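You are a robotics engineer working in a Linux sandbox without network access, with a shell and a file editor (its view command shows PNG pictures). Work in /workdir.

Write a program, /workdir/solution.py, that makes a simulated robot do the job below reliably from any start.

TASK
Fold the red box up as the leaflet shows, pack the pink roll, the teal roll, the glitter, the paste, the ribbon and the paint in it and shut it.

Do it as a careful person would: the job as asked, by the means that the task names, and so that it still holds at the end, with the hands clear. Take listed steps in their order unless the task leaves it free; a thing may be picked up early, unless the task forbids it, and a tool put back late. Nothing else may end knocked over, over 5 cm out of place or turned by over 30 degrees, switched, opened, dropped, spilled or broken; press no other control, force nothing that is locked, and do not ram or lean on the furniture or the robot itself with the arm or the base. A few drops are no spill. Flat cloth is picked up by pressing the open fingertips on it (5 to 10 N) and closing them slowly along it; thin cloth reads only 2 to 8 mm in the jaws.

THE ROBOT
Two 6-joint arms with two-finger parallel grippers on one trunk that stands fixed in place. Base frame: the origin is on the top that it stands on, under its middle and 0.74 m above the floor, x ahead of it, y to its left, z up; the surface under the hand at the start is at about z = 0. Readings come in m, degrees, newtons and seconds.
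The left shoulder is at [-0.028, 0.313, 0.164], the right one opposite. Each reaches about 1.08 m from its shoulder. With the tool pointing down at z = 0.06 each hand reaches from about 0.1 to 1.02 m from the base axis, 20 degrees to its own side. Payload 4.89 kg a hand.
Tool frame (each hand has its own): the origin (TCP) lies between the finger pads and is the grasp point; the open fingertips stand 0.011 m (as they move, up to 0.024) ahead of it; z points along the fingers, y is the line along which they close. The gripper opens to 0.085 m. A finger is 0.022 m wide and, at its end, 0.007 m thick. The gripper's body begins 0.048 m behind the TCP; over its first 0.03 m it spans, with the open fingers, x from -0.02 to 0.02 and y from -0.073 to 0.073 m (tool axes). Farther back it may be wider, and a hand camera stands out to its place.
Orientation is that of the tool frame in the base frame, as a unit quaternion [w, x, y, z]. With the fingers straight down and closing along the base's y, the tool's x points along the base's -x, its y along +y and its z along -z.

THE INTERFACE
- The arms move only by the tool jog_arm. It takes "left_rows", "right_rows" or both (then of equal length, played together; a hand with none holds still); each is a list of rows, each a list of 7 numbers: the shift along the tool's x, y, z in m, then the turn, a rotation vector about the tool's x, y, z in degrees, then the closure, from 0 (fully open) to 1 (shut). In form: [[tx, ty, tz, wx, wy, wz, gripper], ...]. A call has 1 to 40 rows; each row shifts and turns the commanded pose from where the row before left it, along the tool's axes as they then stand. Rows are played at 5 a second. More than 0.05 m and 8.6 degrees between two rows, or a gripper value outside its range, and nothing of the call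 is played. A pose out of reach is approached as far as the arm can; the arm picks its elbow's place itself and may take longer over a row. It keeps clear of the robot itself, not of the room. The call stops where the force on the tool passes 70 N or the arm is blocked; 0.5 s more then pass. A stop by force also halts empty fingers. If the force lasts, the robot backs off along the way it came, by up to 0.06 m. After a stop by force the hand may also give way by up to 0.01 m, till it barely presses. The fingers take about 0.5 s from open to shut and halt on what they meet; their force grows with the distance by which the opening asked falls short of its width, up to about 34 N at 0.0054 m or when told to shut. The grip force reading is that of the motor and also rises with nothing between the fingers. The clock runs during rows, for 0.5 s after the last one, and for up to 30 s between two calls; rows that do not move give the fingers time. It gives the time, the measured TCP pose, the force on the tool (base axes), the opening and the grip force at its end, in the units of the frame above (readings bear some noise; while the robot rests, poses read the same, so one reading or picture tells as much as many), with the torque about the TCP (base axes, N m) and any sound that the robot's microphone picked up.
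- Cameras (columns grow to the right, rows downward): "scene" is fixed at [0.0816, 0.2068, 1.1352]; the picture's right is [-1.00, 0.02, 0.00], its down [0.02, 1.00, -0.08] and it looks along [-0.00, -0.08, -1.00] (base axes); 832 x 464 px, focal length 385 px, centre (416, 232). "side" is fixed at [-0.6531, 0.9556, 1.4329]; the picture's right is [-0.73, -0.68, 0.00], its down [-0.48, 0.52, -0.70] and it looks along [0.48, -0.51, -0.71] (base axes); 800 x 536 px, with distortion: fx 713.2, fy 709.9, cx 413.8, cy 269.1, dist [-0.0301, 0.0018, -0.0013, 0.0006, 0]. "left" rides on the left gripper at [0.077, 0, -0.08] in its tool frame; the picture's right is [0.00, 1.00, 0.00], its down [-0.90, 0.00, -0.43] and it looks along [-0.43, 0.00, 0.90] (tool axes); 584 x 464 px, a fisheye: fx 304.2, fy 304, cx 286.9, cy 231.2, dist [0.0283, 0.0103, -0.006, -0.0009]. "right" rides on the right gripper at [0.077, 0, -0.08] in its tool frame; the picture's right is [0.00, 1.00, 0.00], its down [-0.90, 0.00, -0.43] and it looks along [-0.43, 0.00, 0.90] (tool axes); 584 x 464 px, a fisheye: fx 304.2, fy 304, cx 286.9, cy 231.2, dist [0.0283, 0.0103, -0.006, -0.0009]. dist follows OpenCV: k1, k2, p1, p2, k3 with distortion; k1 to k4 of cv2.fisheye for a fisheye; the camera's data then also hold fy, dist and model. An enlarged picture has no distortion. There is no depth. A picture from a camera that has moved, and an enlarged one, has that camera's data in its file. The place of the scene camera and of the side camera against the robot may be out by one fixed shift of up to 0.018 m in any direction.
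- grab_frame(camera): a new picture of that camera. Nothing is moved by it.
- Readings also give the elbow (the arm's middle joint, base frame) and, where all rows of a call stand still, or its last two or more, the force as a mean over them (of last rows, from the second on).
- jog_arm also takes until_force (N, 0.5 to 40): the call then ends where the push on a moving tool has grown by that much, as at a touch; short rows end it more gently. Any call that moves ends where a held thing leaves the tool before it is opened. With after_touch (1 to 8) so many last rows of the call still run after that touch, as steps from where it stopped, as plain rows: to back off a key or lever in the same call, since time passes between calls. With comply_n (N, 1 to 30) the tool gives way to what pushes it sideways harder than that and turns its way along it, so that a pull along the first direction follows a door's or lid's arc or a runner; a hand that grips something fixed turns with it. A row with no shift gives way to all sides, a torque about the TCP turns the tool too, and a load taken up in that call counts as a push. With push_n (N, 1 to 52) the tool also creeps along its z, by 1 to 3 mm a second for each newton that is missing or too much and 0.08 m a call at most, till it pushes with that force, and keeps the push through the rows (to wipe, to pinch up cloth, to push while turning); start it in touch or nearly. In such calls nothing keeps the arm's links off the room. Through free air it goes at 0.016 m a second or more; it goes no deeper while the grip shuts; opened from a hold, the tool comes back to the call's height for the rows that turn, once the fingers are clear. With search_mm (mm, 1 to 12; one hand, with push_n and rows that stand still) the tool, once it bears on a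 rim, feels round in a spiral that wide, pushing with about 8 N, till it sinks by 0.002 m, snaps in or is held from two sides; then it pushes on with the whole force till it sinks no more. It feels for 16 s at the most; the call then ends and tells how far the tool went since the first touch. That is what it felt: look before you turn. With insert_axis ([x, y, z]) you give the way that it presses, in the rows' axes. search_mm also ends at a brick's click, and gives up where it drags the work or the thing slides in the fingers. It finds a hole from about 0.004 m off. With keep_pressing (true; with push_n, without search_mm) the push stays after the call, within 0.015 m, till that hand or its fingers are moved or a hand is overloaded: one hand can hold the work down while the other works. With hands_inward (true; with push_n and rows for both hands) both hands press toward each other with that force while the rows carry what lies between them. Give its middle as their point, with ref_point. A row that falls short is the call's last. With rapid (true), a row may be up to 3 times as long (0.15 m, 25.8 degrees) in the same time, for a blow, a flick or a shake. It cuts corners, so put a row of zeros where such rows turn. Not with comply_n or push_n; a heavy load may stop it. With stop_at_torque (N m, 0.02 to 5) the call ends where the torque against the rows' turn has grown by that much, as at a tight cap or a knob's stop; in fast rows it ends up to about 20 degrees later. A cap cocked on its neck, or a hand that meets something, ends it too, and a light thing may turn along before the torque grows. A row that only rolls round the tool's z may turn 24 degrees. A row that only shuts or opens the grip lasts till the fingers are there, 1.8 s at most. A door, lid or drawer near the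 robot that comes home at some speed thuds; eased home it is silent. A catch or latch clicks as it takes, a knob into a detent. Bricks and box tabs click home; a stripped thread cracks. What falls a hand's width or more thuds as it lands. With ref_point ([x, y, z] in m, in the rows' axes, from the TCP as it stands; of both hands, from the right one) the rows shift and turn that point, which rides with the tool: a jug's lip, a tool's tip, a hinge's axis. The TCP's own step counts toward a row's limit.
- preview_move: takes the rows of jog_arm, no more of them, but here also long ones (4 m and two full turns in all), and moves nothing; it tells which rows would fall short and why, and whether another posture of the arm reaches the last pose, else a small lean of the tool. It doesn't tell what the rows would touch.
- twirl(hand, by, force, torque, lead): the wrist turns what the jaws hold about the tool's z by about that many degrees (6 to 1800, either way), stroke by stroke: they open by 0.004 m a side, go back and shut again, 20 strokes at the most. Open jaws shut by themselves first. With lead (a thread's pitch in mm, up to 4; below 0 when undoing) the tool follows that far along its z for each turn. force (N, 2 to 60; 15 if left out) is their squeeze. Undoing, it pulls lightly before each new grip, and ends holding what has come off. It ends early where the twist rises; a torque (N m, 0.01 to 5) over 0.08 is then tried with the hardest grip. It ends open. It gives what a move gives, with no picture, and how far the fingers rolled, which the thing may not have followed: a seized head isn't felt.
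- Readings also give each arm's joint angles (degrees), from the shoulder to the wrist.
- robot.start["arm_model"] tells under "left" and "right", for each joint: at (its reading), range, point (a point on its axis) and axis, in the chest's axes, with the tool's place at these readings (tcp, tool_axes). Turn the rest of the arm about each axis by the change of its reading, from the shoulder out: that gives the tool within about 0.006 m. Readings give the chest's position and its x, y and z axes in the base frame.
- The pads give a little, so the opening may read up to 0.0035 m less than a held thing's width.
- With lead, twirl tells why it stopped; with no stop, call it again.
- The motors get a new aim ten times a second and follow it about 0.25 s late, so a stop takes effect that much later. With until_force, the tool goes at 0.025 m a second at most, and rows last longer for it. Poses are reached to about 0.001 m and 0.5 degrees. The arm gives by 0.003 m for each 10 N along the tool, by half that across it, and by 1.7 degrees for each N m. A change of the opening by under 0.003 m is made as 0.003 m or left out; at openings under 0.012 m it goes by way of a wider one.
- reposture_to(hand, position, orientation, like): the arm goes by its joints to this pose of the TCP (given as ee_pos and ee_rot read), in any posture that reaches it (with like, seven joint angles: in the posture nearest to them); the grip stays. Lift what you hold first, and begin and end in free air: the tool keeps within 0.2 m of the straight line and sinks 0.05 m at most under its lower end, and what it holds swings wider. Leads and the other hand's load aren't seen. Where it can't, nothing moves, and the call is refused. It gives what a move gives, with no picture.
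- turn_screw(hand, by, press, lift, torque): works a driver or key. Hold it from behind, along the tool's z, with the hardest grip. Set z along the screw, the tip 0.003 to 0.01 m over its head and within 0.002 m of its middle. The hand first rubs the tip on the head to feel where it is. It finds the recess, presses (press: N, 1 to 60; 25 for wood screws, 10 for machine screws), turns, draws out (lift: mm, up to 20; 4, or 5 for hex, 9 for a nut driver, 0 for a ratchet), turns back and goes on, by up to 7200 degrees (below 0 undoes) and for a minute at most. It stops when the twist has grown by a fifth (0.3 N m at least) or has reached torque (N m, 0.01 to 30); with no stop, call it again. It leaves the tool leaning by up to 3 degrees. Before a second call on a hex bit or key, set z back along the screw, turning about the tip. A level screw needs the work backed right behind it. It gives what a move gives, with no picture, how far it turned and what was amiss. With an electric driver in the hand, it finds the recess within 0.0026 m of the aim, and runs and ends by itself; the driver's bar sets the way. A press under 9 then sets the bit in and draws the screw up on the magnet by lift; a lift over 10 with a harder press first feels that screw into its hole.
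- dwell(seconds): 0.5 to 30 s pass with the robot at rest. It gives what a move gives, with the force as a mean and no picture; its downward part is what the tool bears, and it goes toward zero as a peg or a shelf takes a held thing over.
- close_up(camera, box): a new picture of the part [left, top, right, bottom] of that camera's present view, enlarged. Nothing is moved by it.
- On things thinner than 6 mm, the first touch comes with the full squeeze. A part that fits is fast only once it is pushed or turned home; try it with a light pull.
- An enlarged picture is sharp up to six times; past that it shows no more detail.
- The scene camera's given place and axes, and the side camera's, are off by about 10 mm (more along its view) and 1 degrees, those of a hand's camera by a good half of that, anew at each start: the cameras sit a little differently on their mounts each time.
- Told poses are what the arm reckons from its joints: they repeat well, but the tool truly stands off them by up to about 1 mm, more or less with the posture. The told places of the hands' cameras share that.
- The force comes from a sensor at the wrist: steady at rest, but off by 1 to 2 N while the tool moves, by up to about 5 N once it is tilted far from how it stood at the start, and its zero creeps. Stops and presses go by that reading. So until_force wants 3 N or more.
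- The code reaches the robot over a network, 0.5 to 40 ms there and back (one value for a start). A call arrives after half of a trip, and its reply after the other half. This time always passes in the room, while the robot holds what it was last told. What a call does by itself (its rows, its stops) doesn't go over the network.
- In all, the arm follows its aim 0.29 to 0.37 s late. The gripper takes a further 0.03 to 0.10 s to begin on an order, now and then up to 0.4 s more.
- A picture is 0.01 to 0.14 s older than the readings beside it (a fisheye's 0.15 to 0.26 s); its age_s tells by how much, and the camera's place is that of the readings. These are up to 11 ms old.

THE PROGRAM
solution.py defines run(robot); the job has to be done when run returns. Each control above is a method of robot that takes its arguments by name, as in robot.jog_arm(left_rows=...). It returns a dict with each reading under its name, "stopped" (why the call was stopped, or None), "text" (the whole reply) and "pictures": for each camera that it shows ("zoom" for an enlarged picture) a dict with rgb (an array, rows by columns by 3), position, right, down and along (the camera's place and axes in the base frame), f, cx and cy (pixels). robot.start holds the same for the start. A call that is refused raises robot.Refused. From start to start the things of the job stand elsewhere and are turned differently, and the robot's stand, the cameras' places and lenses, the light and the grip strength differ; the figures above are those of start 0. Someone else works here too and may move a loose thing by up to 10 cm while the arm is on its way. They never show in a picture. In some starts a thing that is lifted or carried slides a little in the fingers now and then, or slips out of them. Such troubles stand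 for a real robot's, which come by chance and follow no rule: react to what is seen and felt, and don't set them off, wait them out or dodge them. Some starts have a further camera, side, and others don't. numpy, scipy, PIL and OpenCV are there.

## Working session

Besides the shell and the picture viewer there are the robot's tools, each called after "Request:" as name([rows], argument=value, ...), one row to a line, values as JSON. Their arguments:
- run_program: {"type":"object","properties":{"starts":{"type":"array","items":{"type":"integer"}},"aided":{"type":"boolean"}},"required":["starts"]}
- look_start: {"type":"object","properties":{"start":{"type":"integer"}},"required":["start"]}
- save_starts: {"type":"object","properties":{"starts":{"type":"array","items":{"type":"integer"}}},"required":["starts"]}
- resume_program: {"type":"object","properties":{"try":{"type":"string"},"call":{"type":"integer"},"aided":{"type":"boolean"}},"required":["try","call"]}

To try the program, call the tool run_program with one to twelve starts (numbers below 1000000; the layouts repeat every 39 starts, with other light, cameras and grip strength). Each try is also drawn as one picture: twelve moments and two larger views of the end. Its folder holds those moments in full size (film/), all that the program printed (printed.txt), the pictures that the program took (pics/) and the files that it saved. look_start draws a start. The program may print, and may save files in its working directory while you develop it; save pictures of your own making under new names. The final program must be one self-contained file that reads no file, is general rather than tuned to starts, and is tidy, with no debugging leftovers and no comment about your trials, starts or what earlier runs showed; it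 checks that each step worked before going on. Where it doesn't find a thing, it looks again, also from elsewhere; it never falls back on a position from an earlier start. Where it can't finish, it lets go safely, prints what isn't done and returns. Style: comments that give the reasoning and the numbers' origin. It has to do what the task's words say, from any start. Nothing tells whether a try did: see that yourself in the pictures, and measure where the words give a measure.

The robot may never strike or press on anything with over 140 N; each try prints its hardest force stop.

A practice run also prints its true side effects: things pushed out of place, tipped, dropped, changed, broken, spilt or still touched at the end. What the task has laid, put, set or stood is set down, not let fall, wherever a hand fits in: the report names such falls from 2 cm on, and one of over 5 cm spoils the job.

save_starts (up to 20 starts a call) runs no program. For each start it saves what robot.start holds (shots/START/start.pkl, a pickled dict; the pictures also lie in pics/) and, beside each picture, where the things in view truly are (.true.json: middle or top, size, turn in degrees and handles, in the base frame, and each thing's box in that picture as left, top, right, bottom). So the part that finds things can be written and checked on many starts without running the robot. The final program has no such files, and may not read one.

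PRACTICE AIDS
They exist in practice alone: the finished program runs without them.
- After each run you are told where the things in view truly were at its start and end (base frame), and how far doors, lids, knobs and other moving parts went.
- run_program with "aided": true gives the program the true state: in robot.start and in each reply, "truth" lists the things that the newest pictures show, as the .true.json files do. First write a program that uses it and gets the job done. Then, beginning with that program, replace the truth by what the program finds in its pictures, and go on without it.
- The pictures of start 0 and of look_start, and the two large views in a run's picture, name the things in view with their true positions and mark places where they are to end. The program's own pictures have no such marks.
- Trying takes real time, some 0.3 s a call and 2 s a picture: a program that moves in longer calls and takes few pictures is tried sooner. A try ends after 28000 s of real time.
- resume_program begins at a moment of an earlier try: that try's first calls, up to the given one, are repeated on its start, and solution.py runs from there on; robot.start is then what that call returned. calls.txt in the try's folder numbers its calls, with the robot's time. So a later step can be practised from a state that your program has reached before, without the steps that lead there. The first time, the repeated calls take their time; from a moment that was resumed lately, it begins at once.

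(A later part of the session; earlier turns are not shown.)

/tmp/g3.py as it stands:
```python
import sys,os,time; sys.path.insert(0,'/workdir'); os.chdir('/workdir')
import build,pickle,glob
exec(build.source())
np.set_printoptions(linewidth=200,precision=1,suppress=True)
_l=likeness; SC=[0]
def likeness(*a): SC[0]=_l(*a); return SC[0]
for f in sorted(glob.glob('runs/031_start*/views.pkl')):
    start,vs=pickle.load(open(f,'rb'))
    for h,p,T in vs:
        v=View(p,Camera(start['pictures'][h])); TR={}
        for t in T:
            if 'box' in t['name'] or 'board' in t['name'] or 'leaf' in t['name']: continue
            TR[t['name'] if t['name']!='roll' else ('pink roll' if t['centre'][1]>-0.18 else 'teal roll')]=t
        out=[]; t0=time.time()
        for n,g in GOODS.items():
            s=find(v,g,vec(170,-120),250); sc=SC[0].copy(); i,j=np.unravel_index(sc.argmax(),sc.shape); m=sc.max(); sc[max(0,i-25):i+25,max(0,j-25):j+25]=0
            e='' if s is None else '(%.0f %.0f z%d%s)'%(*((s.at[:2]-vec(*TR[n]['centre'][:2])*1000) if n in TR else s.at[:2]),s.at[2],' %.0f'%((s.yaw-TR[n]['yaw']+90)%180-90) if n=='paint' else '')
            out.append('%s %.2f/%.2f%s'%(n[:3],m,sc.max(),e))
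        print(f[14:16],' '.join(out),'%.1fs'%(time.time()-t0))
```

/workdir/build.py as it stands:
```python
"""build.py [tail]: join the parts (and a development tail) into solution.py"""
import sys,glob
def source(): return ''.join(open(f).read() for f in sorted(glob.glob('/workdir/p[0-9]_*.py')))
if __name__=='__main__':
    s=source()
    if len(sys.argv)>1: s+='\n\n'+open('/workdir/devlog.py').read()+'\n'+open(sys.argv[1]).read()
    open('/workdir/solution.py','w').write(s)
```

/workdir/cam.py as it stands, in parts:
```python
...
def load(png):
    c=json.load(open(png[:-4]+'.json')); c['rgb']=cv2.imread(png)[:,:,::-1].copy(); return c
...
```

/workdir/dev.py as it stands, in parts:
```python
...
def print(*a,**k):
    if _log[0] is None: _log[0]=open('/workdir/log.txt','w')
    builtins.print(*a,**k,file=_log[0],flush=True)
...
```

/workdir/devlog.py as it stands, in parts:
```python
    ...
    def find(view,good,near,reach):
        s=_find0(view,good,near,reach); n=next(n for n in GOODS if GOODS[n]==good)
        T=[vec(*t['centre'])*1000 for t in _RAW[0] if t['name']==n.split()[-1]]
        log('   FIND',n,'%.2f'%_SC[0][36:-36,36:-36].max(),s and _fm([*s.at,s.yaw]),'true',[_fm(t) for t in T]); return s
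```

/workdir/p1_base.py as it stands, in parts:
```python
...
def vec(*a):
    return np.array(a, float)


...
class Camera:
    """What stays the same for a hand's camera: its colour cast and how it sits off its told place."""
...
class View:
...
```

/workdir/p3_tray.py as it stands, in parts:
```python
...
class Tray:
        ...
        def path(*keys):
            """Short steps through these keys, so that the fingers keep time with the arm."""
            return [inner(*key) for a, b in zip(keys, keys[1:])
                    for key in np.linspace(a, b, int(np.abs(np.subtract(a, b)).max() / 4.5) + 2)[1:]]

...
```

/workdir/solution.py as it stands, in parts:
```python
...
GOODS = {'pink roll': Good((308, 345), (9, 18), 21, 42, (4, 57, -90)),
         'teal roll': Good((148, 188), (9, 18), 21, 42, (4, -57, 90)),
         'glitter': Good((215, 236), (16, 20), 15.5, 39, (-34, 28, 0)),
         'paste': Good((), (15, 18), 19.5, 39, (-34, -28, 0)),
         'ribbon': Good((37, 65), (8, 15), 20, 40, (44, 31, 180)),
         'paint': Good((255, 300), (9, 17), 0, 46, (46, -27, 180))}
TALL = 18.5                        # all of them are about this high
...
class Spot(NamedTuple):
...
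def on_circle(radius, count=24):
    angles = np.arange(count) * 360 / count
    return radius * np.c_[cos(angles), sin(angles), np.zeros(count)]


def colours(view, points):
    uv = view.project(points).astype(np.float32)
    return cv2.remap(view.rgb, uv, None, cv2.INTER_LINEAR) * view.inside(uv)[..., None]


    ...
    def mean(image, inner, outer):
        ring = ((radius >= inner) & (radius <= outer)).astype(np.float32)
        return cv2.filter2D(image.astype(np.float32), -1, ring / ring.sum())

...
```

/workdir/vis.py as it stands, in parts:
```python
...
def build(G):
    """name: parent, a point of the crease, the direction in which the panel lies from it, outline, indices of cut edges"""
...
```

```bash
cd /workdir && cat s5.py; echo ----; cat dry2.py; echo ----; cat env.py; echo ----; cat s8.py | head -30; echo; tail -60 runs/048_start35/log.txt
```

```text
from dry2 import *
import sys
def card_gap(P,shape,skip=()):
    out=[]
    for n,rot,shift,poly in zip(NAMES,*frames(shape),OUTLINES):
        if n in skip: continue
        x=(P[:,:3]-shift)@rot; d=unit(np.roll(poly,-1,0)-poly); c=d[:,0]*(x[:,None,1]-poly[:,1])-d[:,1]*(x[:,None,0]-poly[:,0]); m=poly.mean(0)-poly[0]
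        c*=-np.sign(d[0,0]*m[1]-d[0,1]*m[0]); out.append((np.hypot(np.maximum(c.max(1),0),x[:,2]).min()-1.5,'/'+n))
    return min(out)
def pinch(shape,panel,at,along,gamma,side):
    z=-(cos(gamma)*vec(*along,0)+sin(gamma)*vec(*PANELS[panel][2],0)); y=side*Z
    return on_panel(shape,panel,vec(*at,0),np.c_[np.cross(y,z),y,z],3)
def hold(shape,v=0,cam=90,lean=0,tow=90): return by_box(shape,vec(-68.3,v,18),pointing(cam,lean,tow),9)
T={**LOCKED,'left back ear':80,'right back ear':80}
def flat_gap(s):
    c=card(s); return min((env.leaf(c).min(),'card leaf'),(env.board(c).min(),'card board'),(between(c,POST),'card post'))
OFF=[16]
def score(items,floor_):
    w=(99,'')
    for tag,s,row,skip in items:
        tag=str(tag)
        g=gaps(row); w=min(w,(round(g[0]),g[1],tag))
        if w[0]<floor_: return w
        if skip is not None: g=card_gap(env.hand(row['right']),s,skip); w=min(w,(round(g[0]+OFF[0]),g[1],tag))
        g=flat_gap(s); w=min(w,(round(g[0]+3),g[1],tag))
        if w[0]<floor_: return w
    return w
def wing_items(b,s,gam,side,u,B1,pitch,H):
    n=('left' if s>0 else 'right')+' wing'; base={**T,**b}
    if s>0: base['right wing']=88
    P=lambda sh:pinch(sh,n,(u,s*110),(1,0),gam,side)
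    first={**base,'pitch':pitch} if s<0 else {**base,'back wall':37}
    yield 'near',first,{'left':H(first),'right':P(first).opened(30).backed(50)},None
    for a in(150,0,75,115,40):
        sh={**base,'back wall':B1,n:a}; yield a,sh,{'left':H(sh),'right':P(sh)},(n,'lid')
    yield 'pinch',first,{'left':H(first),'right':P(first).opened(30)},None
    sh={**base,'back wall':B1,n:88}; yield 'away',sh,{'left':H(sh),'right':P(sh).opened(14).backed(45)},None
    if s<0:
        for B in(90,pitch+2): sh={**base,'back wall':B}; yield 'B%d'%B,sh,{'left':H(sh),'right':P(sh)},None
if __name__=='__main__':
    rng=np.random.default_rng(1); res=[]; s=int(sys.argv[1]); import time; t=time.time()
    while time.time()-t<120:
        b=dict(x=rng.integers(200,300),y=rng.integers(20,100),yaw=rng.integers(-40,10) if s<0 else rng.integers(-100,-20)); a=(rng.integers(28,56),rng.choice([1,-1]),228,rng.integers(40,85),rng.integers(20,32))
        w=score(wing_items(b,s,*a,hold),8)
        if w[0]>=8: res.append((w,*map(int,(*b.values(),*a))))
    print(s,len(res))
    for x in sorted(res,key=lambda x:-x[0][0])[:16]: print(x)
----
"""dry run of the final parts: all moves are taken as done"""
import build,pickle
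exec(build.source())
S0=pickle.load(open('/workdir/shots/1/start.pkl','rb'))
class Fake:
    def __init__(s,start): s.start=dict(start,text='',stopped=None); s.t=0
    def jog_arm(s,**k): s.t+=0.5+0.2*len(k.get('left_rows') or k['right_rows']); return s.start
    def dwell(s,seconds): s.t+=seconds+0.5; return s.start
LOG=[]
import env
WHICH=[slice(None)]
def gaps(row):
    out=[]; B={}
    for h,p in row.items():
        b,sp=arm_body(h,p); H=env.hand(p); A=B[h]=np.vstack([b[b[:,3]>41],H]); x,y,z,r=A.T
        out+=[(sp,h[0]+' joint'),(between(A,POST),h[0]+' post'),(env.leaf(A,WHICH[0]).min(),h[0]+' leaf'),(env.board(H,WHICH[0]).min()+BOARD_OK[0],h[0]+' board'),
              ((y+540-r).min(),h[0]+' wallR'),((735-x-r).min(),h[0]+' wallF'),((np.hypot(np.maximum(520-x,0),np.maximum(470-z,0))-r).min(),h[0]+' shelf'),(H[48:,2].min()+20,h[0]+' table')]
    if len(B)>1: out.append((between(*B.values()),'arms'))
    return min(out)
BOARD_OK=[0]
def _move(self,rest=0,**ways):
    import sys
    rows,room=self.plan(ways); f=sys._getframe(1)
    while f.f_code.co_name in('go','press','begin','_press','_swing','let_up','travel'): f=f.f_back
    if rows:
        w=min(map(gaps,rows[::-1])); LOG.append((round(w[0]),w[1],f.f_code.co_name,f.f_lineno,round(room))); self.aim=dict(rows[-1]); self.trace+=rows
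    self.robot.t+=0.5+0.2*(len(rows)+rest)
Arms.move=_move; Arms.trace=[]; Arms.note=lambda s,r:None
def _press(self,touching,force,**others):
    self.arms.move(2,**others,**{h:[p.moved(5*Z).slowly(25),p.moved(-Z*0).slowly(1.5)] for h,p in touching.items()})
def _swing(self,hand,peg,depth,push,angle):
    self.arms.go(hand,peg(depth+4,0),rest=14); self.arms.go(hand,*[peg(depth*cos(a),depth*sin(a)) for a in range(1,angle+1,6)])
EXPECT={'inner wall':8,'side':78,'ear':82,'wall top':14,'front wall':48,'back wall':40,'wing':87,'flap':76,'lid':0}
Tray.view=lambda *a:None; Tray.track=lambda *a,**k:True; search=lambda v,s,*a:s
def _look(self,hands=HANDS,unknown=(),**k):
    for n in unknown: self.shape[n]=next(v for k,v in EXPECT.items() if n.endswith(k))
Tray.press=_press; Tray.swing_up=_swing; Tray.look=_look
def report(n=3):
    by={}
    for r in LOG: by.setdefault(r[2],[]).append(r)
    for k,v in by.items(): print('  ',k,[(r[0],r[1],r[3]) for r in sorted(v)[:n]],'guard',min(r[4] for r in v))
def tray(j):
    for h in HANDS: j.fold_side(h)
    for e,s in(('front','left'),('front','right'),('back','right'),('back','left')): j.fold_ear(s,e)
    j.raise_front()
def card(shape):
    P=place(frames(shape),EDGE_OF,EDGE_AT); return np.c_[P,0*P[:,0]]
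if __name__=='__main__':
    for k in range(39):
        LOG.clear(); WHICH[0]=slice(k,k+1); r=Fake(pickle.load(open(f'shots/{k}/start.pkl','rb'))); j=Tray(r); j.shape=s0=dict(zip(('x','y','yaw'),env.BOX[k]))
        c=[card(s) for s in sweep(s0,10,**BENCH)]; c0=card(s0)
        j.calibrate(); j.to_bench(); min(LOG)[0]<18 and print(k,env.BOX[k],min(LOG),'card leaf %.0f->%.0f board %.0f->%.0f'%(env.leaf(c0,WHICH[0])[0],min(env.leaf(x,WHICH[0])[0] for x in c),env.board(c0,WHICH[0])[0],min(env.board(x,WHICH[0])[0] for x in c)))
    LOG.clear(); WHICH[0]=slice(None); tray(j); report(4)
----
"""development only: leaflet and board of every layout, fine hand model"""
import numpy as np,json,glob
PX=[((131,169),(121,52)),((296,184),(307,68)),((496,146),(482,25)),((677,160),(673,43)),((869,140),(858,22)),((1059,197),(1067,78)),((1256,178),(1249,59)),((1436,173),(1450,53)),((1627,136),(1616,22)),((1841,110),(1803,0)),((116,381),(128,262)),((296,413),(297,293)),((488,410),(488,289)),((673,415),(690,297)),((856,380),(864,259)),((1086,342),(1054,230)),((1237,380),(1234,262)),((1448,370),(1430,254)),((1625,349),(1593,231)),((1799,426),(1823,309)),((97,644),(125,528)),((307,599),(295,482)),((490,582),(478,461)),((691,626),(699,509)),((875,596),(874,479)),((1052,615),(1054,493)),((1245,620),(1246,500)),((1435,620),(1433,501)),((1607,617),(1604,498)),((1798,615),(1801,490)),((121,835),(102,719)),((297,881),(316,764)),((481,875),(513,758)),((674,862),(672,741)),((872,844),(862,722)),((1046,888),(1081,771)),((1241,852),(1260,735)),((1425,847),(1427,726)),((1615,846),(1629,726))]
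LEAF=[];BOARD=[];BOX=[];GOODS=[]
for s,(a,b) in enumerate(PX):
    f=lambda p:np.array([600-(p[1]-225*(s//10))*1.6,420-(p[0]-188*(s%10))*1.6]); a,b=f(a),f(b); d=(b-a)/np.linalg.norm(b-a); LEAF.append((*a,*d))
    T={}
    for fn in glob.glob(f'/workdir/shots/{s}/pics/*.true.json'):
        for t in json.load(open(fn))['things']: T[t['name'] if t['name']!='roll' else 'roll%d'%(t['centre'][1]<-0.18)]=t
    g=T.get('board of kit goods')
    if g: BOARD.append((g['centre'][0]*1000,g['centre'][1]*1000,g['yaw']+90))
    else:
        n,o=next((n,o) for n,o in(('ribbon',(72,38)),('glitter',(0,38)),('paint',(72,-38))) if n in T); y=np.radians(T[n]['yaw']+90); c=np.array(T[n]['centre'][:2])*1000-np.array([[np.cos(y),-np.sin(y)],[np.sin(y),np.cos(y)]])@o; BOARD.append((*c,np.degrees(y)))
    g=T['red box']; BOX.append((g['centre'][0]*1000,g['centre'][1]*1000,g['yaw']+90))
LEAF,BOARD,BOX=map(np.array,(LEAF,BOARD,BOX))
def leaf(P,which=slice(None)):
    """P: rows x,y,z,radius -> least gap for each layout"""
    L=LEAF[which]; d=P[None,:,:2]-L[:,None,:2]; a=d[...,0]*L[:,None,2]+d[...,1]*L[:,None,3]; b=-d[...,0]*L[:,None,3]+d[...,1]*L[:,None,2]; z=P[None,:,2]
    face=np.max([0.40*z-0.917*a,z-270+0*a,a-192,0*a],0)
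    return (np.hypot(face,np.maximum(np.maximum(-b,b-400),0))-P[None,:,3]).min(1)
def board(P,which=slice(None),top=8):
    B=BOARD[which]; d=P[None,:,:2]-B[:,None,:2]; c,s=np.cos(np.radians(B[:,None,2])),np.sin(np.radians(B[:,None,2])); a=d[...,0]*c+d[...,1]*s; b=-d[...,0]*s+d[...,1]*c
    e=lambda A,Bb,h:np.sqrt(np.maximum(abs(a)-A,0)**2+np.maximum(abs(b)-Bb,0)**2+np.maximum(P[None,:,2]-h,0)**2)
    return (np.minimum(e(110,75,8),e(93,60,27))-P[None,:,3]).min(1)
def tipz(w): return 23.9-57.15+np.sqrt(57.15**2-(w/2-5)**2)
def hand_pts(w):
    t=tipz(w); P=[]
    for s in(1,-1):
        for back,hx,y in((0,11,7),(7,13,8),(20,13,15),(35,13,22),(51,13,31),(70,19,46),(88,19,61)):
            yy=w/2+y if back<=51 else y+(w/2)*(0.28 if back==88 else 0.6)
            P+=[(x,s*q,t-back) for x in(-hx,0,hx) for q in((w/2,yy) if back<51 else (yy/2,yy))]
    P+=[(x,y,-48) for x in(-20,0,20) for y in(-20,0,20)]
    P+=[(42*np.cos(a),42*np.sin(a),z) for a in np.radians(range(0,360,30)) for z in(-80,-105,-130,-160)]
    P+=[(x,y,z) for x in(55,75,97) for y in(-20,20) for z in(-68,-105)]
    return np.array(P,float)
def hand(p): P=hand_pts(p.gap)@p.axes.T+p.at; return np.c_[P,0*P[:,0]]
----
from s5 import *
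import time
SLOT={'pink':(-72,38),'teal':(-72,-38),'glitter':(0,38),'paste':(0,-38),'ribbon':(72,38),'paint':(72,-38)}
def at(k,n):
    x,y,a=env.BOARD[k]; return vec(x,y,0)+turn(Z,a)@vec(*SLOT[n],0)
def grasp(p,cam,lean): 
    ax=pointing(cam,lean,cam); return Pose(p+Z*(11+11*abs(sin(lean)))-ax[:,2]*22,ax,56)
def best(p,R,cams=range(-60,300,15),leans=(0,-10,10,-20,20,-30)):
    out=[]
    for c in cams:
        for l in leans:
            g=grasp(p,c,l); out.append((round(min(clearance({'left':g,'right':R}),clearance({'left':g.backed(70),'right':R}))),c,l))
    return sorted(out,reverse=True)
if __name__=='__main__':
    print(env.BOARD.min(0),env.BOARD.max(0))
    P=np.array([at(k,'teal') for k in range(39)]); print(P.min(0),P.max(0)); P=np.array([at(k,'pink') for k in range(39)]); print(P.min(0),P.max(0))
    t=time.time(); res=[]
    for x in(380,450,520,590):
        for y in(-330,-260,-190,-120):
            for z,l in((100,0),(100,25),(200,25),(200,50)):
                R=Pose(vec(x,y,z),pointing(-40,l,-140)); c0=clearance({'right':R})
                if c0<15: continue
                r=[best(p,R,(-30,0,30,60,150,180,210,240),(0,-15,15,-25,25))[0] for p in(vec(48,-225,0),vec(48,-145,0),vec(120,-222,0),vec(200,-222,0))]
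                res.append((min(q[0] for q in r),x,y,z,l,round(c0),r))
    for r in sorted(res,reverse=True)[:14]: print(r)
    print(time.time()-t)

#211 412s seek:1081 l(-66.3 -111.8 255.3) F(0.2 0.3 0.1) w85.0 | r(227.6 -46.1 297.8) F(1.0 1.0 -0.9) w0.0  
   FIND ribbon 0.88 (191.0 -141.5 8.0 0.0) true ['(191.0 -142.0 17.0)']
   FIND pink roll 1.00 (47.5 -146.5 8.0 0.0) true ['(47.0 -147.0 17.0)', '(49.0 -223.0 17.0)']
   FIND paint 0.85 (193.5 -216.5 8.0 92.0) true ['(193.0 -218.0 17.0)']
   FIND teal roll 1.00 (50.0 -222.0 8.0 0.0) true ['(47.0 -147.0 17.0)', '(49.0 -223.0 17.0)']
   FIND paste 1.00 (122.0 -220.0 8.0 0.0) true ['(121.0 -221.0 18.0)']
   FIND glitter 0.56 (119.0 -146.0 8.0 0.0) true ['(119.0 -145.0 18.0)']
#213 417s pick:1123 l(-181.1 -237.2 107.3) F(0.7 0.1 -0.2) w62.3 | r(227.6 -46.2 297.8) F(0.9 1.0 -0.9) w0.0  
   FIND pink roll 1.00 (47.0 -146.5 8.0 0.0) true ['(47.0 -147.0 17.0)', '(49.0 -223.0 17.0)']
#215 420s pick:1131 l(-182.7 -237.0 13.0) F(0.7 -0.3 0.1) w41.5 | r(227.6 -46.1 297.8) F(0.9 0.9 -0.8) w0.0  
#216 422s pick:1133 l(-182.6 -236.6 103.8) F(0.5 0.1 -0.8) w41.5 | r(227.6 -46.1 297.8) F(1.0 0.9 -0.9) w0.0  
#217 425s lay:1142 l(3.1 58.5 97.3) F(0.5 -0.0 -0.5) w41.5 | r(227.6 -46.1 297.8) F(1.1 0.9 -0.7) w0.0  
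  #219 LOOK lay:1143 ok 162 0.01 262.4 61.3 -8.2 [262 61 -9] Ls=89[89] Rs=89[89] Rb=80 Lb=80[84] Rf=90 Lf=90[90] F=90[90] T=81[77] I=99[102] B=35[34] Lid=4[5] Fl=56[55] Rw=81[85] Lw=83[84]
#220 430s lay:1147 l(3.3 57.5 103.7) F(0.9 -0.3 -0.7) w70.5 | r(227.8 -49.5 297.8) F(0.8 1.0 -0.9) w0.0  
   FIND pink roll 1.00 (274.1 118.1 3.0 0.0) true ['(274.0 118.0 12.0)', '(49.0 -223.0 17.0)']
#222 434s pick:1123 l(-169.1 -311.1 106.9) F(-0.4 0.1 0.1) w62.3 | r(228.0 -49.6 297.8) F(1.0 0.8 -0.9) w0.0  
   FIND teal roll 1.00 (49.5 -222.0 8.0 0.0) true ['(274.0 118.0 12.0)', '(49.0 -223.0 17.0)']
#224 437s pick:1131 l(-170.3 -311.9 13.2) F(0.0 -0.3 0.8) w41.5 | r(227.9 -49.5 297.8) F(0.7 0.7 -0.9) w0.0  
#225 439s pick:1133 l(-170.2 -312.1 103.0) F(0.2 -0.5 -0.5) w41.5 | r(227.9 -49.5 297.8) F(0.9 1.0 -0.8) w0.0  
#226 442s lay:1142 l(4.1 -57.1 97.7) F(-0.1 -0.9 0.1) w41.5 | r(227.9 -49.6 297.8) F(0.8 0.9 -0.8) w0.0  
  #228 LOOK lay:1143 ok 162 0.00 261.9 62.4 -8.7 [262 61 -9] Ls=89[89] Rs=89[89] Rb=80[84] Lb=80[84] Rf=90[90] Lf=90[90] F=90[90] T=81[77] I=99[102] B=35[34] Lid=4[5] Fl=56[55] Rw=83[85] Lw=82[84]
#229 448s lay:1147 l(4.1 -56.6 103.9) F(-0.2 -0.1 0.1) w70.5 | r(228.9 -48.6 297.8) F(1.1 0.9 -0.8) w0.0  
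   FIND teal roll 1.00 (257.6 4.5 3.0 0.0) true ['(274.0 118.0 12.0)', '(258.0 4.0 12.0)']
#231 452s pick:1123 l(-108.7 -227.6 104.0) F(0.5 0.1 0.2) w59.7 | r(229.0 -48.7 297.8) F(0.9 0.8 -1.0) w0.0  
   FIND glitter 0.75 (119.5 -144.0 8.0 0.0) true ['(119.0 -145.0 18.0)']
#233 456s pick:1131 l(-108.9 -225.6 10.5) F(0.6 -0.1 0.5) w39.1 | r(229.0 -48.6 297.8) F(1.0 0.7 -0.8) w0.0  
#234 457s pick:1133 l(-109.0 -225.6 100.3) F(0.1 -0.5 -0.3) w39.1 | r(229.0 -48.6 297.8) F(1.0 0.9 -0.8) w0.0  
#235 460s lay:1142 l(-34.4 28.4 94.1) F(0.2 -0.7 -0.2) w39.1 | r(228.9 -48.6 297.8) F(0.9 0.6 -0.8) w0.0  
  #237 LOOK lay:1143 ok 136 0.01 263.1 62.2 -8.5 [262 61 -9] Ls=89[89] Rs=89[89] Rb=80[84] Lb=80[84] Rf=90[90] Lf=90[90] F=90[90] T=81[77] I=99[102] B=35[34] Lid=5 Fl=56[55] Rw=83[85] Lw=84
#238 466s lay:1147 l(-34.6 28.4 101.3) F(0.3 0.2 -0.3) w69.9 | r(227.5 -49.2 297.8) F(0.9 1.0 -0.9) w0.0  
   FIND glitter 0.48 (233.3 95.9 3.0 0.0) true ['(232.0 95.0 13.0)']
#240 469s pick:1123 l(-97.3 -300.0 103.1) F(0.6 0.2 0.4) w58.9 | r(227.6 -49.4 297.8) F(0.9 0.8 -1.1) w0.0  
   FIND paste 1.00 (122.0 -220.0 8.0 0.0) true ['(121.0 -221.0 18.0)']
#242 472s pick:1131 l(-97.0 -300.0 9.6) F(0.6 -0.0 1.1) w38.9 | r(227.6 -49.2 297.8) F(0.9 0.9 -1.0) w0.0  
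#243 474s pick:1133 l(-97.3 -300.2 99.4) F(0.4 -0.0 -0.6) w38.9 | r(227.6 -49.2 297.8) F(0.9 0.9 -1.0) w0.0  
#244 477s lay:1142 l(-33.9 -27.8 94.1) F(0.6 -0.8 -0.2) w38.9 | r(227.6 -49.1 297.8) F(0.8 1.0 -1.0) w0.0  
  #246 LOOK lay:1143 ok 134 0.00 262.7 62.8 -8.5 [262 61 -9] Ls=89[89] Rs=89[89] Rb=80[84] Lb=80[84] Rf=90[90] Lf=90 F=90[90] T=81[77] I=99[102] B=34 Lid=6[5] Fl=56[55] Rw=81[85] Lw=84[84]
#247 482s lay:1147 l(-34.1 -28.0 101.2) F(0.5 -0.2 0.3) w70.8 | r(228.0 -49.8 297.8) F(1.1 1.0 -0.7) w0.0  
   FIND paste 0.67 (224.1 40.6 3.0 0.0) true ['(224.0 40.0 13.0)']
#249 485s pick:1123 l(-40.6 -212.3 103.2) F(0.7 0.1 0.3) w59.7 | r(228.1 -50.0 297.8) F(0.8 1.1 -1.0) w0.0  
   FIND ribbon 0.84 (191.0 -141.5 8.0 0.0) true ['(191.0 -142.0 17.0)']
#251 489s pick:1131 l(-40.3 -212.7 9.7) F(0.8 0.1 0.4) w40.0 | r(228.1 -49.9 297.8) F(1.0 0.9 -0.8) w0.0  
#252 490s pick:1133 l(-40.6 -212.8 99.7) F(0.6 -0.2 -0.3) w40.0 | r(228.1 -49.9 297.8) F(1.0 0.9 -1.0) w0.0  
#253 494s lay:1142 l(43.6 31.6 93.7) F(0.1 -0.3 0.4) w40.0 | r(228.1 -49.9 297.8) F(1.0 0.9 -0.7) w0.0  
  #255 LOOK lay:1143 ok 152 0.02 262.4 62.2 -8.4 [262 61 -9] Ls=89[89] Rs=89[89] Rb=80[84] Lb=80[84] Rf=90[90] Lf=90 F=90[90] T=81[77] I=99[102] B=34[34] Lid=5[5] Fl=56[55] Rw=79 Lw=84[84]
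#256 499s lay:1147 l(43.7 31.5 100.4) F(0.7 -0.4 -0.5) w70.8 | r(228.2 -49.6 297.8) F(1.0 1.0 -1.0) w0.0  
   FIND ribbon 0.89 (310.7 88.5 3.0 0.0) true ['(310.0 88.0 12.0)']
#258 502s pick:1123 l(-26.6 -285.8 102.8) F(1.0 0.0 0.4) w65.5 | r(228.3 -49.8 297.8) F(0.8 0.9 -0.8) w0.0  
   FIND paint 0.81 (193.5 -217.5 8.0 93.0) true ['(193.0 -218.0 17.0)']
#260 505s pick:1131 l(-26.6 -286.8 9.3) F(0.4 0.1 0.7) w46.1 | r(228.2 -49.6 297.8) F(1.1 1.0 -1.2) w0.0  
#261 506s pick:1133 l(-26.7 -286.2 99.2) F(0.4 -0.5 -0.6) w46.1 | r(228.2 -49.6 297.8) F(1.0 1.0 -0.6) w0.0  
#262 510s lay:1142 l(46.3 -26.6 93.4) F(0.6 -0.4 -0.4) w46.1 | r(228.2 -49.5 297.8) F(0.9 0.9 -0.7) w0.0  
  #264 LOOK lay:1143 ok 141 0.01 262.7 63.8 -8.2 [263 62 -8] Ls=89[89] Rs=89[89] Rb=80[84] Lb=80[84] Rf=90[90] Lf=90 F=90 T=81[77] I=99[102] B=33[34] Lid=7[5] Fl=56[55] Rw=79[85] Lw=84[84]
#265 515s lay:1147 l(46.0 -26.6 98.6) F(0.2 -0.3 -0.7) w69.9 | r(227.9 -52.2 297.8) F(0.8 1.1 -0.9) w0.0  
   FIND paint 0.83 (303.5 31.4 3.0 82.0) true ['(304.0 31.0 12.0)']
TROUBLE there is no room for the arms
     #268 TRUE [263 62 -8] Rs=89 Rb=84 Lb=84 T=77 I=102 B=34 Lid=5 Rw=85
```

```bash
cd /workdir && cat runs/048_start35/printed.txt | head -30; ls runs/048_start35 runs/048_start35/pics | head -80; cat lg.sh at.sh; nproc; free -g
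```

```text
TROUBLE there is no room for the arms
runs/048_start35:
calls.txt
film
film.png
log.txt
pics
printed.txt
solution.py
state_219.pkl
state_228.pkl
state_237.pkl
state_246.pkl
state_255.pkl
state_264.pkl

runs/048_start35/pics:
257_left.json
257_left.png
260_left.json
260_left.png
264_left.json
264_left.png
265_right.json
265_right.png
267_left.json
267_left.png
269_left.json
269_left.png
274_left.json
274_left.png
275_right.json
275_right.png
277_left.json
277_left.png
279_left.json
279_left.png
283_left.json
283_left.png
284_right.json
284_right.png
287_left.json
287_left.png
289_left.json
289_left.png
293_left.json
293_left.png
294_right.json
294_right.png
296_left.json
296_left.png
298_left.json
298_left.png
303_left.json
303_left.png
304_right.json
304_right.png
306_left.json
306_left.png
308_left.json
308_left.png
312_left.json
312_left.png
313_right.json
313_right.png
315_left.json
315_left.png
316_left.json
316_left.png
317_right.json
317_right.png
sed 's/box \[/[/; s/ tilt 0//; s/ \(Rb\|Lb\|Lf\|Rf\|F\|T\|I\|Ls\|Rs\)=[0-9]*//g' /workdir/log.txt | cut -c1-200; date
#!/bin/sh
# at.sh run time -> calls near that time
awk -v t=$2 '$2>t-1.5 && $2<t+1.5' runs/$1_start*/calls.txt
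2
               total        used        free      shared  buff/cache   available
Mem:               3           0           3           0           0           3
Swap:              0           0           0
```

```bash
cd /workdir && python3 /tmp/g3.py; python3 - <<'E'
from PIL import Image
im=Image.open('/workdir/runs/048_start35/pics/257_left.png'); print(im.size)
im.resize((1168,928),Image.LANCZOS).save('/tmp/a.png')
E
```

```text
0/ pin 1.00/0.25(9 0 z8) tea 0.00/0.00 gli 0.51/0.25(7 8 z8) pas 0.02/0.02 rib 0.40/0.09 pai 0.12/0.11 1.0s
0/ pin 1.00/0.21(7 -2 z8) tea 0.39/0.24 gli 0.68/0.14(6 -1 z8) pas 1.00/0.65(6 0 z8) rib 0.81/0.07(4 -0 z8) pai 0.65/0.27(5 1 z8 0) 1.0s
0/ pin 0.05/0.04 tea 0.00/0.00 gli 0.50/0.36(4 -2 z8) pas 0.08/0.05 rib 0.86/0.07(3 -2 z8) pai 0.86/0.27(4 0 z8 0) 1.0s
10 pin 1.00/0.24(-2 1 z8) tea 0.00/0.00 gli 0.46/0.14(-2 5 z8) pas 0.02/0.01 rib 0.08/0.00 pai 0.09/0.09 0.9s
10 pin 1.00/0.19(-0 -0 z8) tea 1.00/0.20(-2 0 z8) gli 0.69/0.14(-0 -0 z8) pas 1.00/0.26(-2 -2 z8) rib 0.84/0.06(0 -2 z8) pai 0.87/0.29(-1 -2 z8 -1) 1.0s
10 pin 1.00/0.19(-0 0 z7) tea 0.00/0.00 gli 0.71/0.20(-0 0 z7) pas 0.66/0.15(-2 -2 z7) rib 0.88/0.07(0 -2 z7) pai 0.87/0.29(-1 -2 z7 -1) 1.1s
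11 pin 1.00/0.24(4 -2 z8) tea 0.00/0.00 gli 0.41/0.41 pas 0.02/0.00 rib 0.00/0.00 pai 0.10/0.09 0.9s
11 pin 1.00/0.20(4 -4 z8) tea 0.86/0.22(4 -4 z8) gli 0.73/0.14(3 -3 z8) pas 1.00/0.20(3 -2 z8) rib 0.78/0.06(2 -4 z8) pai 0.85/0.25(2 -3 z8 0) 0.9s
11 pin 0.88/0.22(4 -6 z8) tea 0.00/0.00 gli 0.69/0.22(2 -4 z8) pas 0.45/0.24 rib 0.88/0.08(1 -6 z8) pai 0.86/0.28(1 -4 z8 -1) 1.0s
12 pin 1.00/0.27(-2 -1 z8) tea 0.00/0.00 gli 0.32/0.16 pas 0.03/0.01 rib 0.00/0.00 pai 0.12/0.09 1.0s
12 pin 1.00/0.21(2 2 z8) tea 0.70/0.25(2 0 z8) gli 0.72/0.12(4 2 z8) pas 1.00/0.22(2 -1 z8) rib 0.83/0.07(5 0 z8) pai 0.87/0.30(4 -1 z8 0) 1.1s
12 pin 0.40/0.22 tea 0.00/0.00 gli 0.70/0.18(4 0 z8) pas 0.10/0.07 rib 0.86/0.08(5 0 z8) pai 0.85/0.30(4 -2 z8 0) 1.0s
2/ pin 0.78/0.29(-5 2 z8) tea 0.00/0.00 gli 0.47/0.46(-174 150 z0) pas 0.02/0.02 rib 0.81/0.09(-4 3 z8) pai 0.13/0.12 0.9s
2/ pin 1.00/0.22(-5 4 z8) tea 0.33/0.23 gli 0.69/0.15(-4 5 z8) pas 1.00/0.20(-4 4 z8) rib 0.84/0.06(-4 4 z8) pai 0.85/0.29(-4 3 z8 -1) 1.1s
2/ pin 0.18/0.12 tea 0.00/0.00 gli 0.61/0.32(-4 4 z8) pas 0.88/0.14(-4 4 z8) rib 0.86/0.08(-2 5 z8) pai 0.84/0.29(-4 4 z8 0) 1.0s
3/ pin 1.00/0.24(6 4 z8) tea 0.00/0.00 gli 0.49/0.27(3 7 z8) pas 0.01/0.01 rib 0.51/0.07(2 4 z8) pai 0.14/0.12 0.9s
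3/ pin 1.00/0.19(4 -2 z8) tea 0.40/0.24 gli 0.60/0.23(1 -2 z8) pas 1.00/0.24(2 1 z8) rib 0.75/0.04(-2 -2 z8) pai 0.52/0.19(-2 2 z8 0) 0.9s
3/ pin 0.24/0.18 tea 0.00/0.00 gli 0.43/0.19 pas 0.25/0.21 rib 0.89/0.04(-4 -3 z8) pai 0.88/0.28(-2 2 z8 0) 0.8s
4/ pin 0.96/0.28(4 -6 z8) tea 0.00/0.00 gli 0.40/0.21 pas 0.01/0.01 rib 0.30/0.09 pai 0.16/0.11 0.6s
4/ pin 1.00/0.19(5 -6 z8) tea 0.95/0.22(6 -6 z8) gli 0.70/0.13(5 -5 z8) pas 1.00/0.26(6 -6 z8) rib 0.87/0.08(6 -5 z8) pai 0.85/0.31(6 -6 z8 0) 0.6s
4/ pin 1.00/0.21(4 -6 z8) tea 0.00/0.00 gli 0.65/0.24(4 -6 z8) pas 0.15/0.13 rib 0.86/0.06(4 -6 z8) pai 0.84/0.30(4 -6 z8 0) 1.0s
5/ pin 0.98/0.28(2 -11 z8) tea 0.00/0.00 gli 0.39/0.16 pas 0.02/0.01 rib 0.07/0.01 pai 0.11/0.11 0.8s
5/ pin 1.00/0.20(2 -10 z8) tea 0.86/0.25(2 -10 z8) gli 0.69/0.13(1 -9 z8) pas 1.00/0.08(2 -9 z8) rib 0.82/0.08(2 -8 z8) pai 0.66/0.21(2 -9 z8 0) 0.8s
5/ pin 0.99/0.20(-1 -10 z8) tea 0.00/0.00 gli 0.60/0.20(-0 -9 z8) pas 0.21/0.15 rib 0.87/0.09(-0 -9 z8) pai 0.86/0.29(0 -9 z8 0) 0.8s
6/ pin 1.00/0.25(3 -2 z8) tea 0.00/0.00 gli 0.45/0.15(0 2 z8) pas 0.01/0.01 rib 0.24/0.08 pai 0.09/0.09 0.7s
6/ pin 1.00/0.19(0 -4 z8) tea 0.77/0.23(2 -2 z8) gli 0.72/0.10(-0 -3 z8) pas 1.00/0.31(0 -2 z8) rib 0.84/0.10(-1 -2 z8) pai 0.85/0.26(-0 -2 z8 0) 0.7s
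6/ pin 0.91/0.21(-0 -4 z8) tea 0.00/0.00 gli 0.62/0.18(-2 -3 z8) pas 0.17/0.12 rib 0.90/0.09(-3 -2 z8) pai 0.88/0.30(-2 -2 z8 0) 0.6s
7/ pin 0.67/0.33(0 -12 z8) tea 0.00/0.00 gli 0.19/0.18 pas 0.02/0.01 rib 0.00/0.00 pai 0.13/0.10 0.6s
7/ pin 1.00/0.20(0 -10 z8) tea 1.00/0.19(2 -10 z8) gli 0.79/0.10(2 -9 z8) pas 1.00/0.14(2 -11 z8) rib 0.84/0.08(4 -8 z8) pai 0.86/0.25(4 -10 z8 1) 0.8s
7/ pin 1.00/0.19(-1 -9 z8) tea 0.00/0.00 gli 0.78/0.22(0 -8 z8) pas 0.18/0.17 rib 0.89/0.09(2 -8 z8) pai 0.85/0.31(2 -10 z8 0) 0.8s
8/ pin 1.00/0.23(9 8 z8) tea 0.00/0.00 gli 0.52/0.28(6 11 z8) pas 0.01/0.01 rib 0.81/0.05(4 9 z8) pai 0.15/0.11 0.8s
8/ pin 1.00/0.18(6 2 z8) tea 0.29/0.19 gli 0.54/0.12(3 2 z8) pas 1.00/0.12(2 6 z8) rib 0.87/0.04(-0 2 z8) pai 0.86/0.26(0 6 z8 0) 0.6s
8/ pin 0.06/0.03 tea 0.00/0.00 gli 0.52/0.16(3 1 z8) pas 0.22/0.15 rib 0.89/0.03(-1 1 z8) pai 0.87/0.25(-1 6 z8 0) 0.7s
9/ pin 1.00/0.24(7 -4 z8) tea 0.00/0.00 gli 0.40/0.37 pas 0.04/0.02 rib 0.00/0.00 pai 0.10/0.09 0.9s
9/ pin 1.00/0.20(7 -3 z8) tea 0.97/0.20(7 -2 z8) gli 0.73/0.24(6 -2 z8) pas 1.00/0.35(7 -4 z8) rib 0.86/0.07(8 -2 z8) pai 0.85/0.29(8 -4 z8 0) 0.9s
9/ pin 0.78/0.24(6 -4 z8) tea 0.00/0.00 gli 0.69/0.26(6 -3 z8) pas 0.15/0.09 rib 0.91/0.09(7 -3 z8) pai 0.85/0.29(7 -4 z8 1) 0.9s
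(584, 464)
```

View /tmp/a.png

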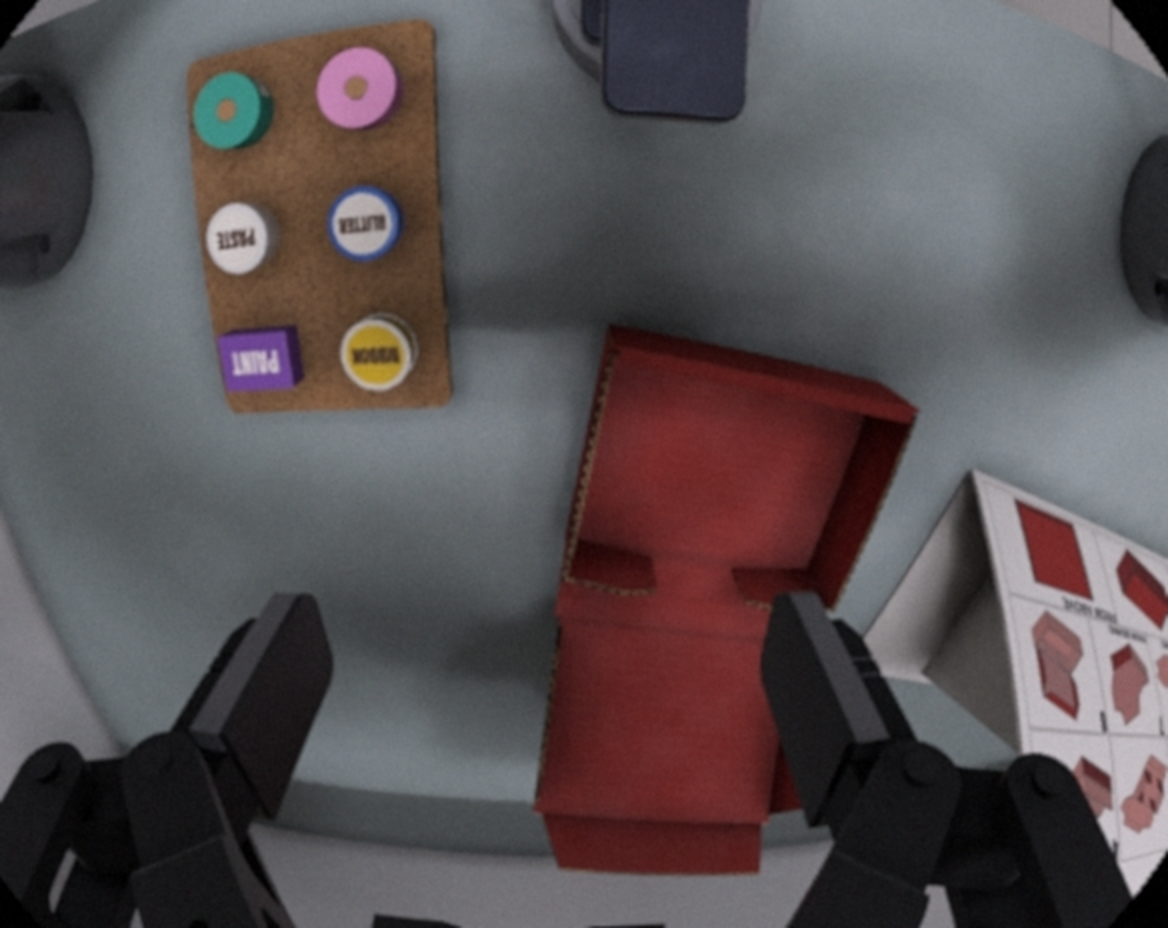

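```bash
cd /workdir && cat > /tmp/g4.py <<'E'
import sys,os,time; sys.path.insert(0,'/workdir'); os.chdir('/workdir')
import build,pickle,glob
exec(build.source())
np.set_printoptions(linewidth=220,precision=2,suppress=True)
R=[]
for f in sorted(glob.glob('runs/031_start*/views.pkl')):
    start,vs=pickle.load(open(f,'rb'))
    h,p,T=vs[1]; v=View(p,Camera(start['pictures'][h]))
    s=find(v,GOODS['glitter'],vec(170,-120),250); top=s.at+TALL*Z
    out=[];tt=[];ll=[]
    for r in range(8,25):
        hue,tint,light=cv2.cvtColor(colours(v,(top+on_circle(r,60))[None]),cv2.COLOR_RGB2HSV)[0].T
        out.append(((hue>215)&(hue<236)&(tint>.22)).mean()); tt.append(np.median(tint)); ll.append(np.median(light))
    print(f[14:16],np.array(out)); print('   ',np.array(tt)); print('   ',np.array(ll).round())
E
python3 /tmp/g4.py | head -24
```

```text
0/ [0.   0.   0.   0.   0.   0.   0.   0.   0.3  1.   0.95 0.5  0.18 0.   0.   0.   0.  ]
    [0.13 0.13 0.13 0.13 0.13 0.13 0.09 0.05 0.18 0.38 0.41 0.28 0.24 0.45 0.56 0.57 0.58]
    [130. 132. 132. 132. 132. 133. 133. 119.  98.  87.  80.  63.  46.  43.  45.  47.  48.]
10 [0.   0.   0.   0.   0.   0.   0.   0.   0.   1.   1.   0.63 0.3  0.   0.   0.   0.  ]
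    [0.12 0.12 0.13 0.13 0.13 0.12 0.1  0.05 0.1  0.31 0.42 0.33 0.17 0.34 0.49 0.51 0.52]
    [141. 141. 143. 143. 143. 144. 143. 137. 120. 101.  92.  80.  64.  58.  61.  63.  66.]
11 [0.   0.   0.   0.   0.   0.   0.   0.   0.17 1.   1.   0.63 0.23 0.   0.   0.   0.  ]
    [0.12 0.13 0.12 0.12 0.12 0.12 0.1  0.04 0.17 0.39 0.46 0.34 0.25 0.47 0.57 0.58 0.58]
    [129. 129. 131. 130. 131. 132. 134. 122. 105.  89.  82.  65.  50.  47.  47.  50.  51.]
12 [0.   0.   0.   0.   0.   0.   0.   0.   0.   0.88 1.   0.83 0.5  0.18 0.   0.   0.  ]
    [0.13 0.13 0.13 0.12 0.13 0.13 0.11 0.07 0.06 0.25 0.41 0.42 0.25 0.31 0.47 0.54 0.54]
    [142. 142. 144. 146. 146. 146. 148. 145. 128. 108.  98.  89.  67.  55.  51.  54.  55.]
2/ [0.   0.   0.   0.   0.   0.   0.   0.   0.   0.82 1.   0.73 0.42 0.17 0.   0.   0.  ]
    [0.13 0.13 0.13 0.12 0.12 0.12 0.11 0.06 0.08 0.24 0.39 0.39 0.25 0.29 0.46 0.54 0.55]
    [143. 143. 142. 143. 143. 143. 143. 135. 118. 103.  91.  80.  60.  50.  48.  49.  51.]
3/ [0.   0.   0.   0.   0.   0.   0.   0.   0.68 0.97 0.7  0.35 0.07 0.   0.   0.   0.  ]
    [0.12 0.12 0.12 0.12 0.11 0.1  0.06 0.08 0.24 0.38 0.36 0.2  0.32 0.48 0.56 0.56 0.56]
    [134. 134. 134. 135. 136. 136. 129. 113.  98.  87.  73.  54.  45.  45.  46.  48.  50.]
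4/ [0.   0.   0.   0.   0.   0.   0.   0.   0.   0.73 1.   0.75 0.35 0.05 0.   0.   0.  ]
    [0.13 0.13 0.13 0.13 0.13 0.13 0.11 0.05 0.09 0.28 0.41 0.38 0.19 0.3  0.49 0.55 0.57]
    [134. 135. 136. 137. 137. 137. 138. 131. 115.  99.  89.  76.  57.  47.  47.  49.  51.]
5/ [0.   0.   0.   0.   0.   0.   0.   0.   0.   1.   1.   0.63 0.32 0.02 0.   0.   0.  ]
    [0.14 0.13 0.13 0.13 0.13 0.13 0.11 0.05 0.1  0.3  0.4  0.33 0.18 0.36 0.53 0.57 0.56]
    [150. 150. 150. 150. 150. 150. 150. 141. 120. 101.  94.  79.  56.  51.  52.  54.  56.]
```

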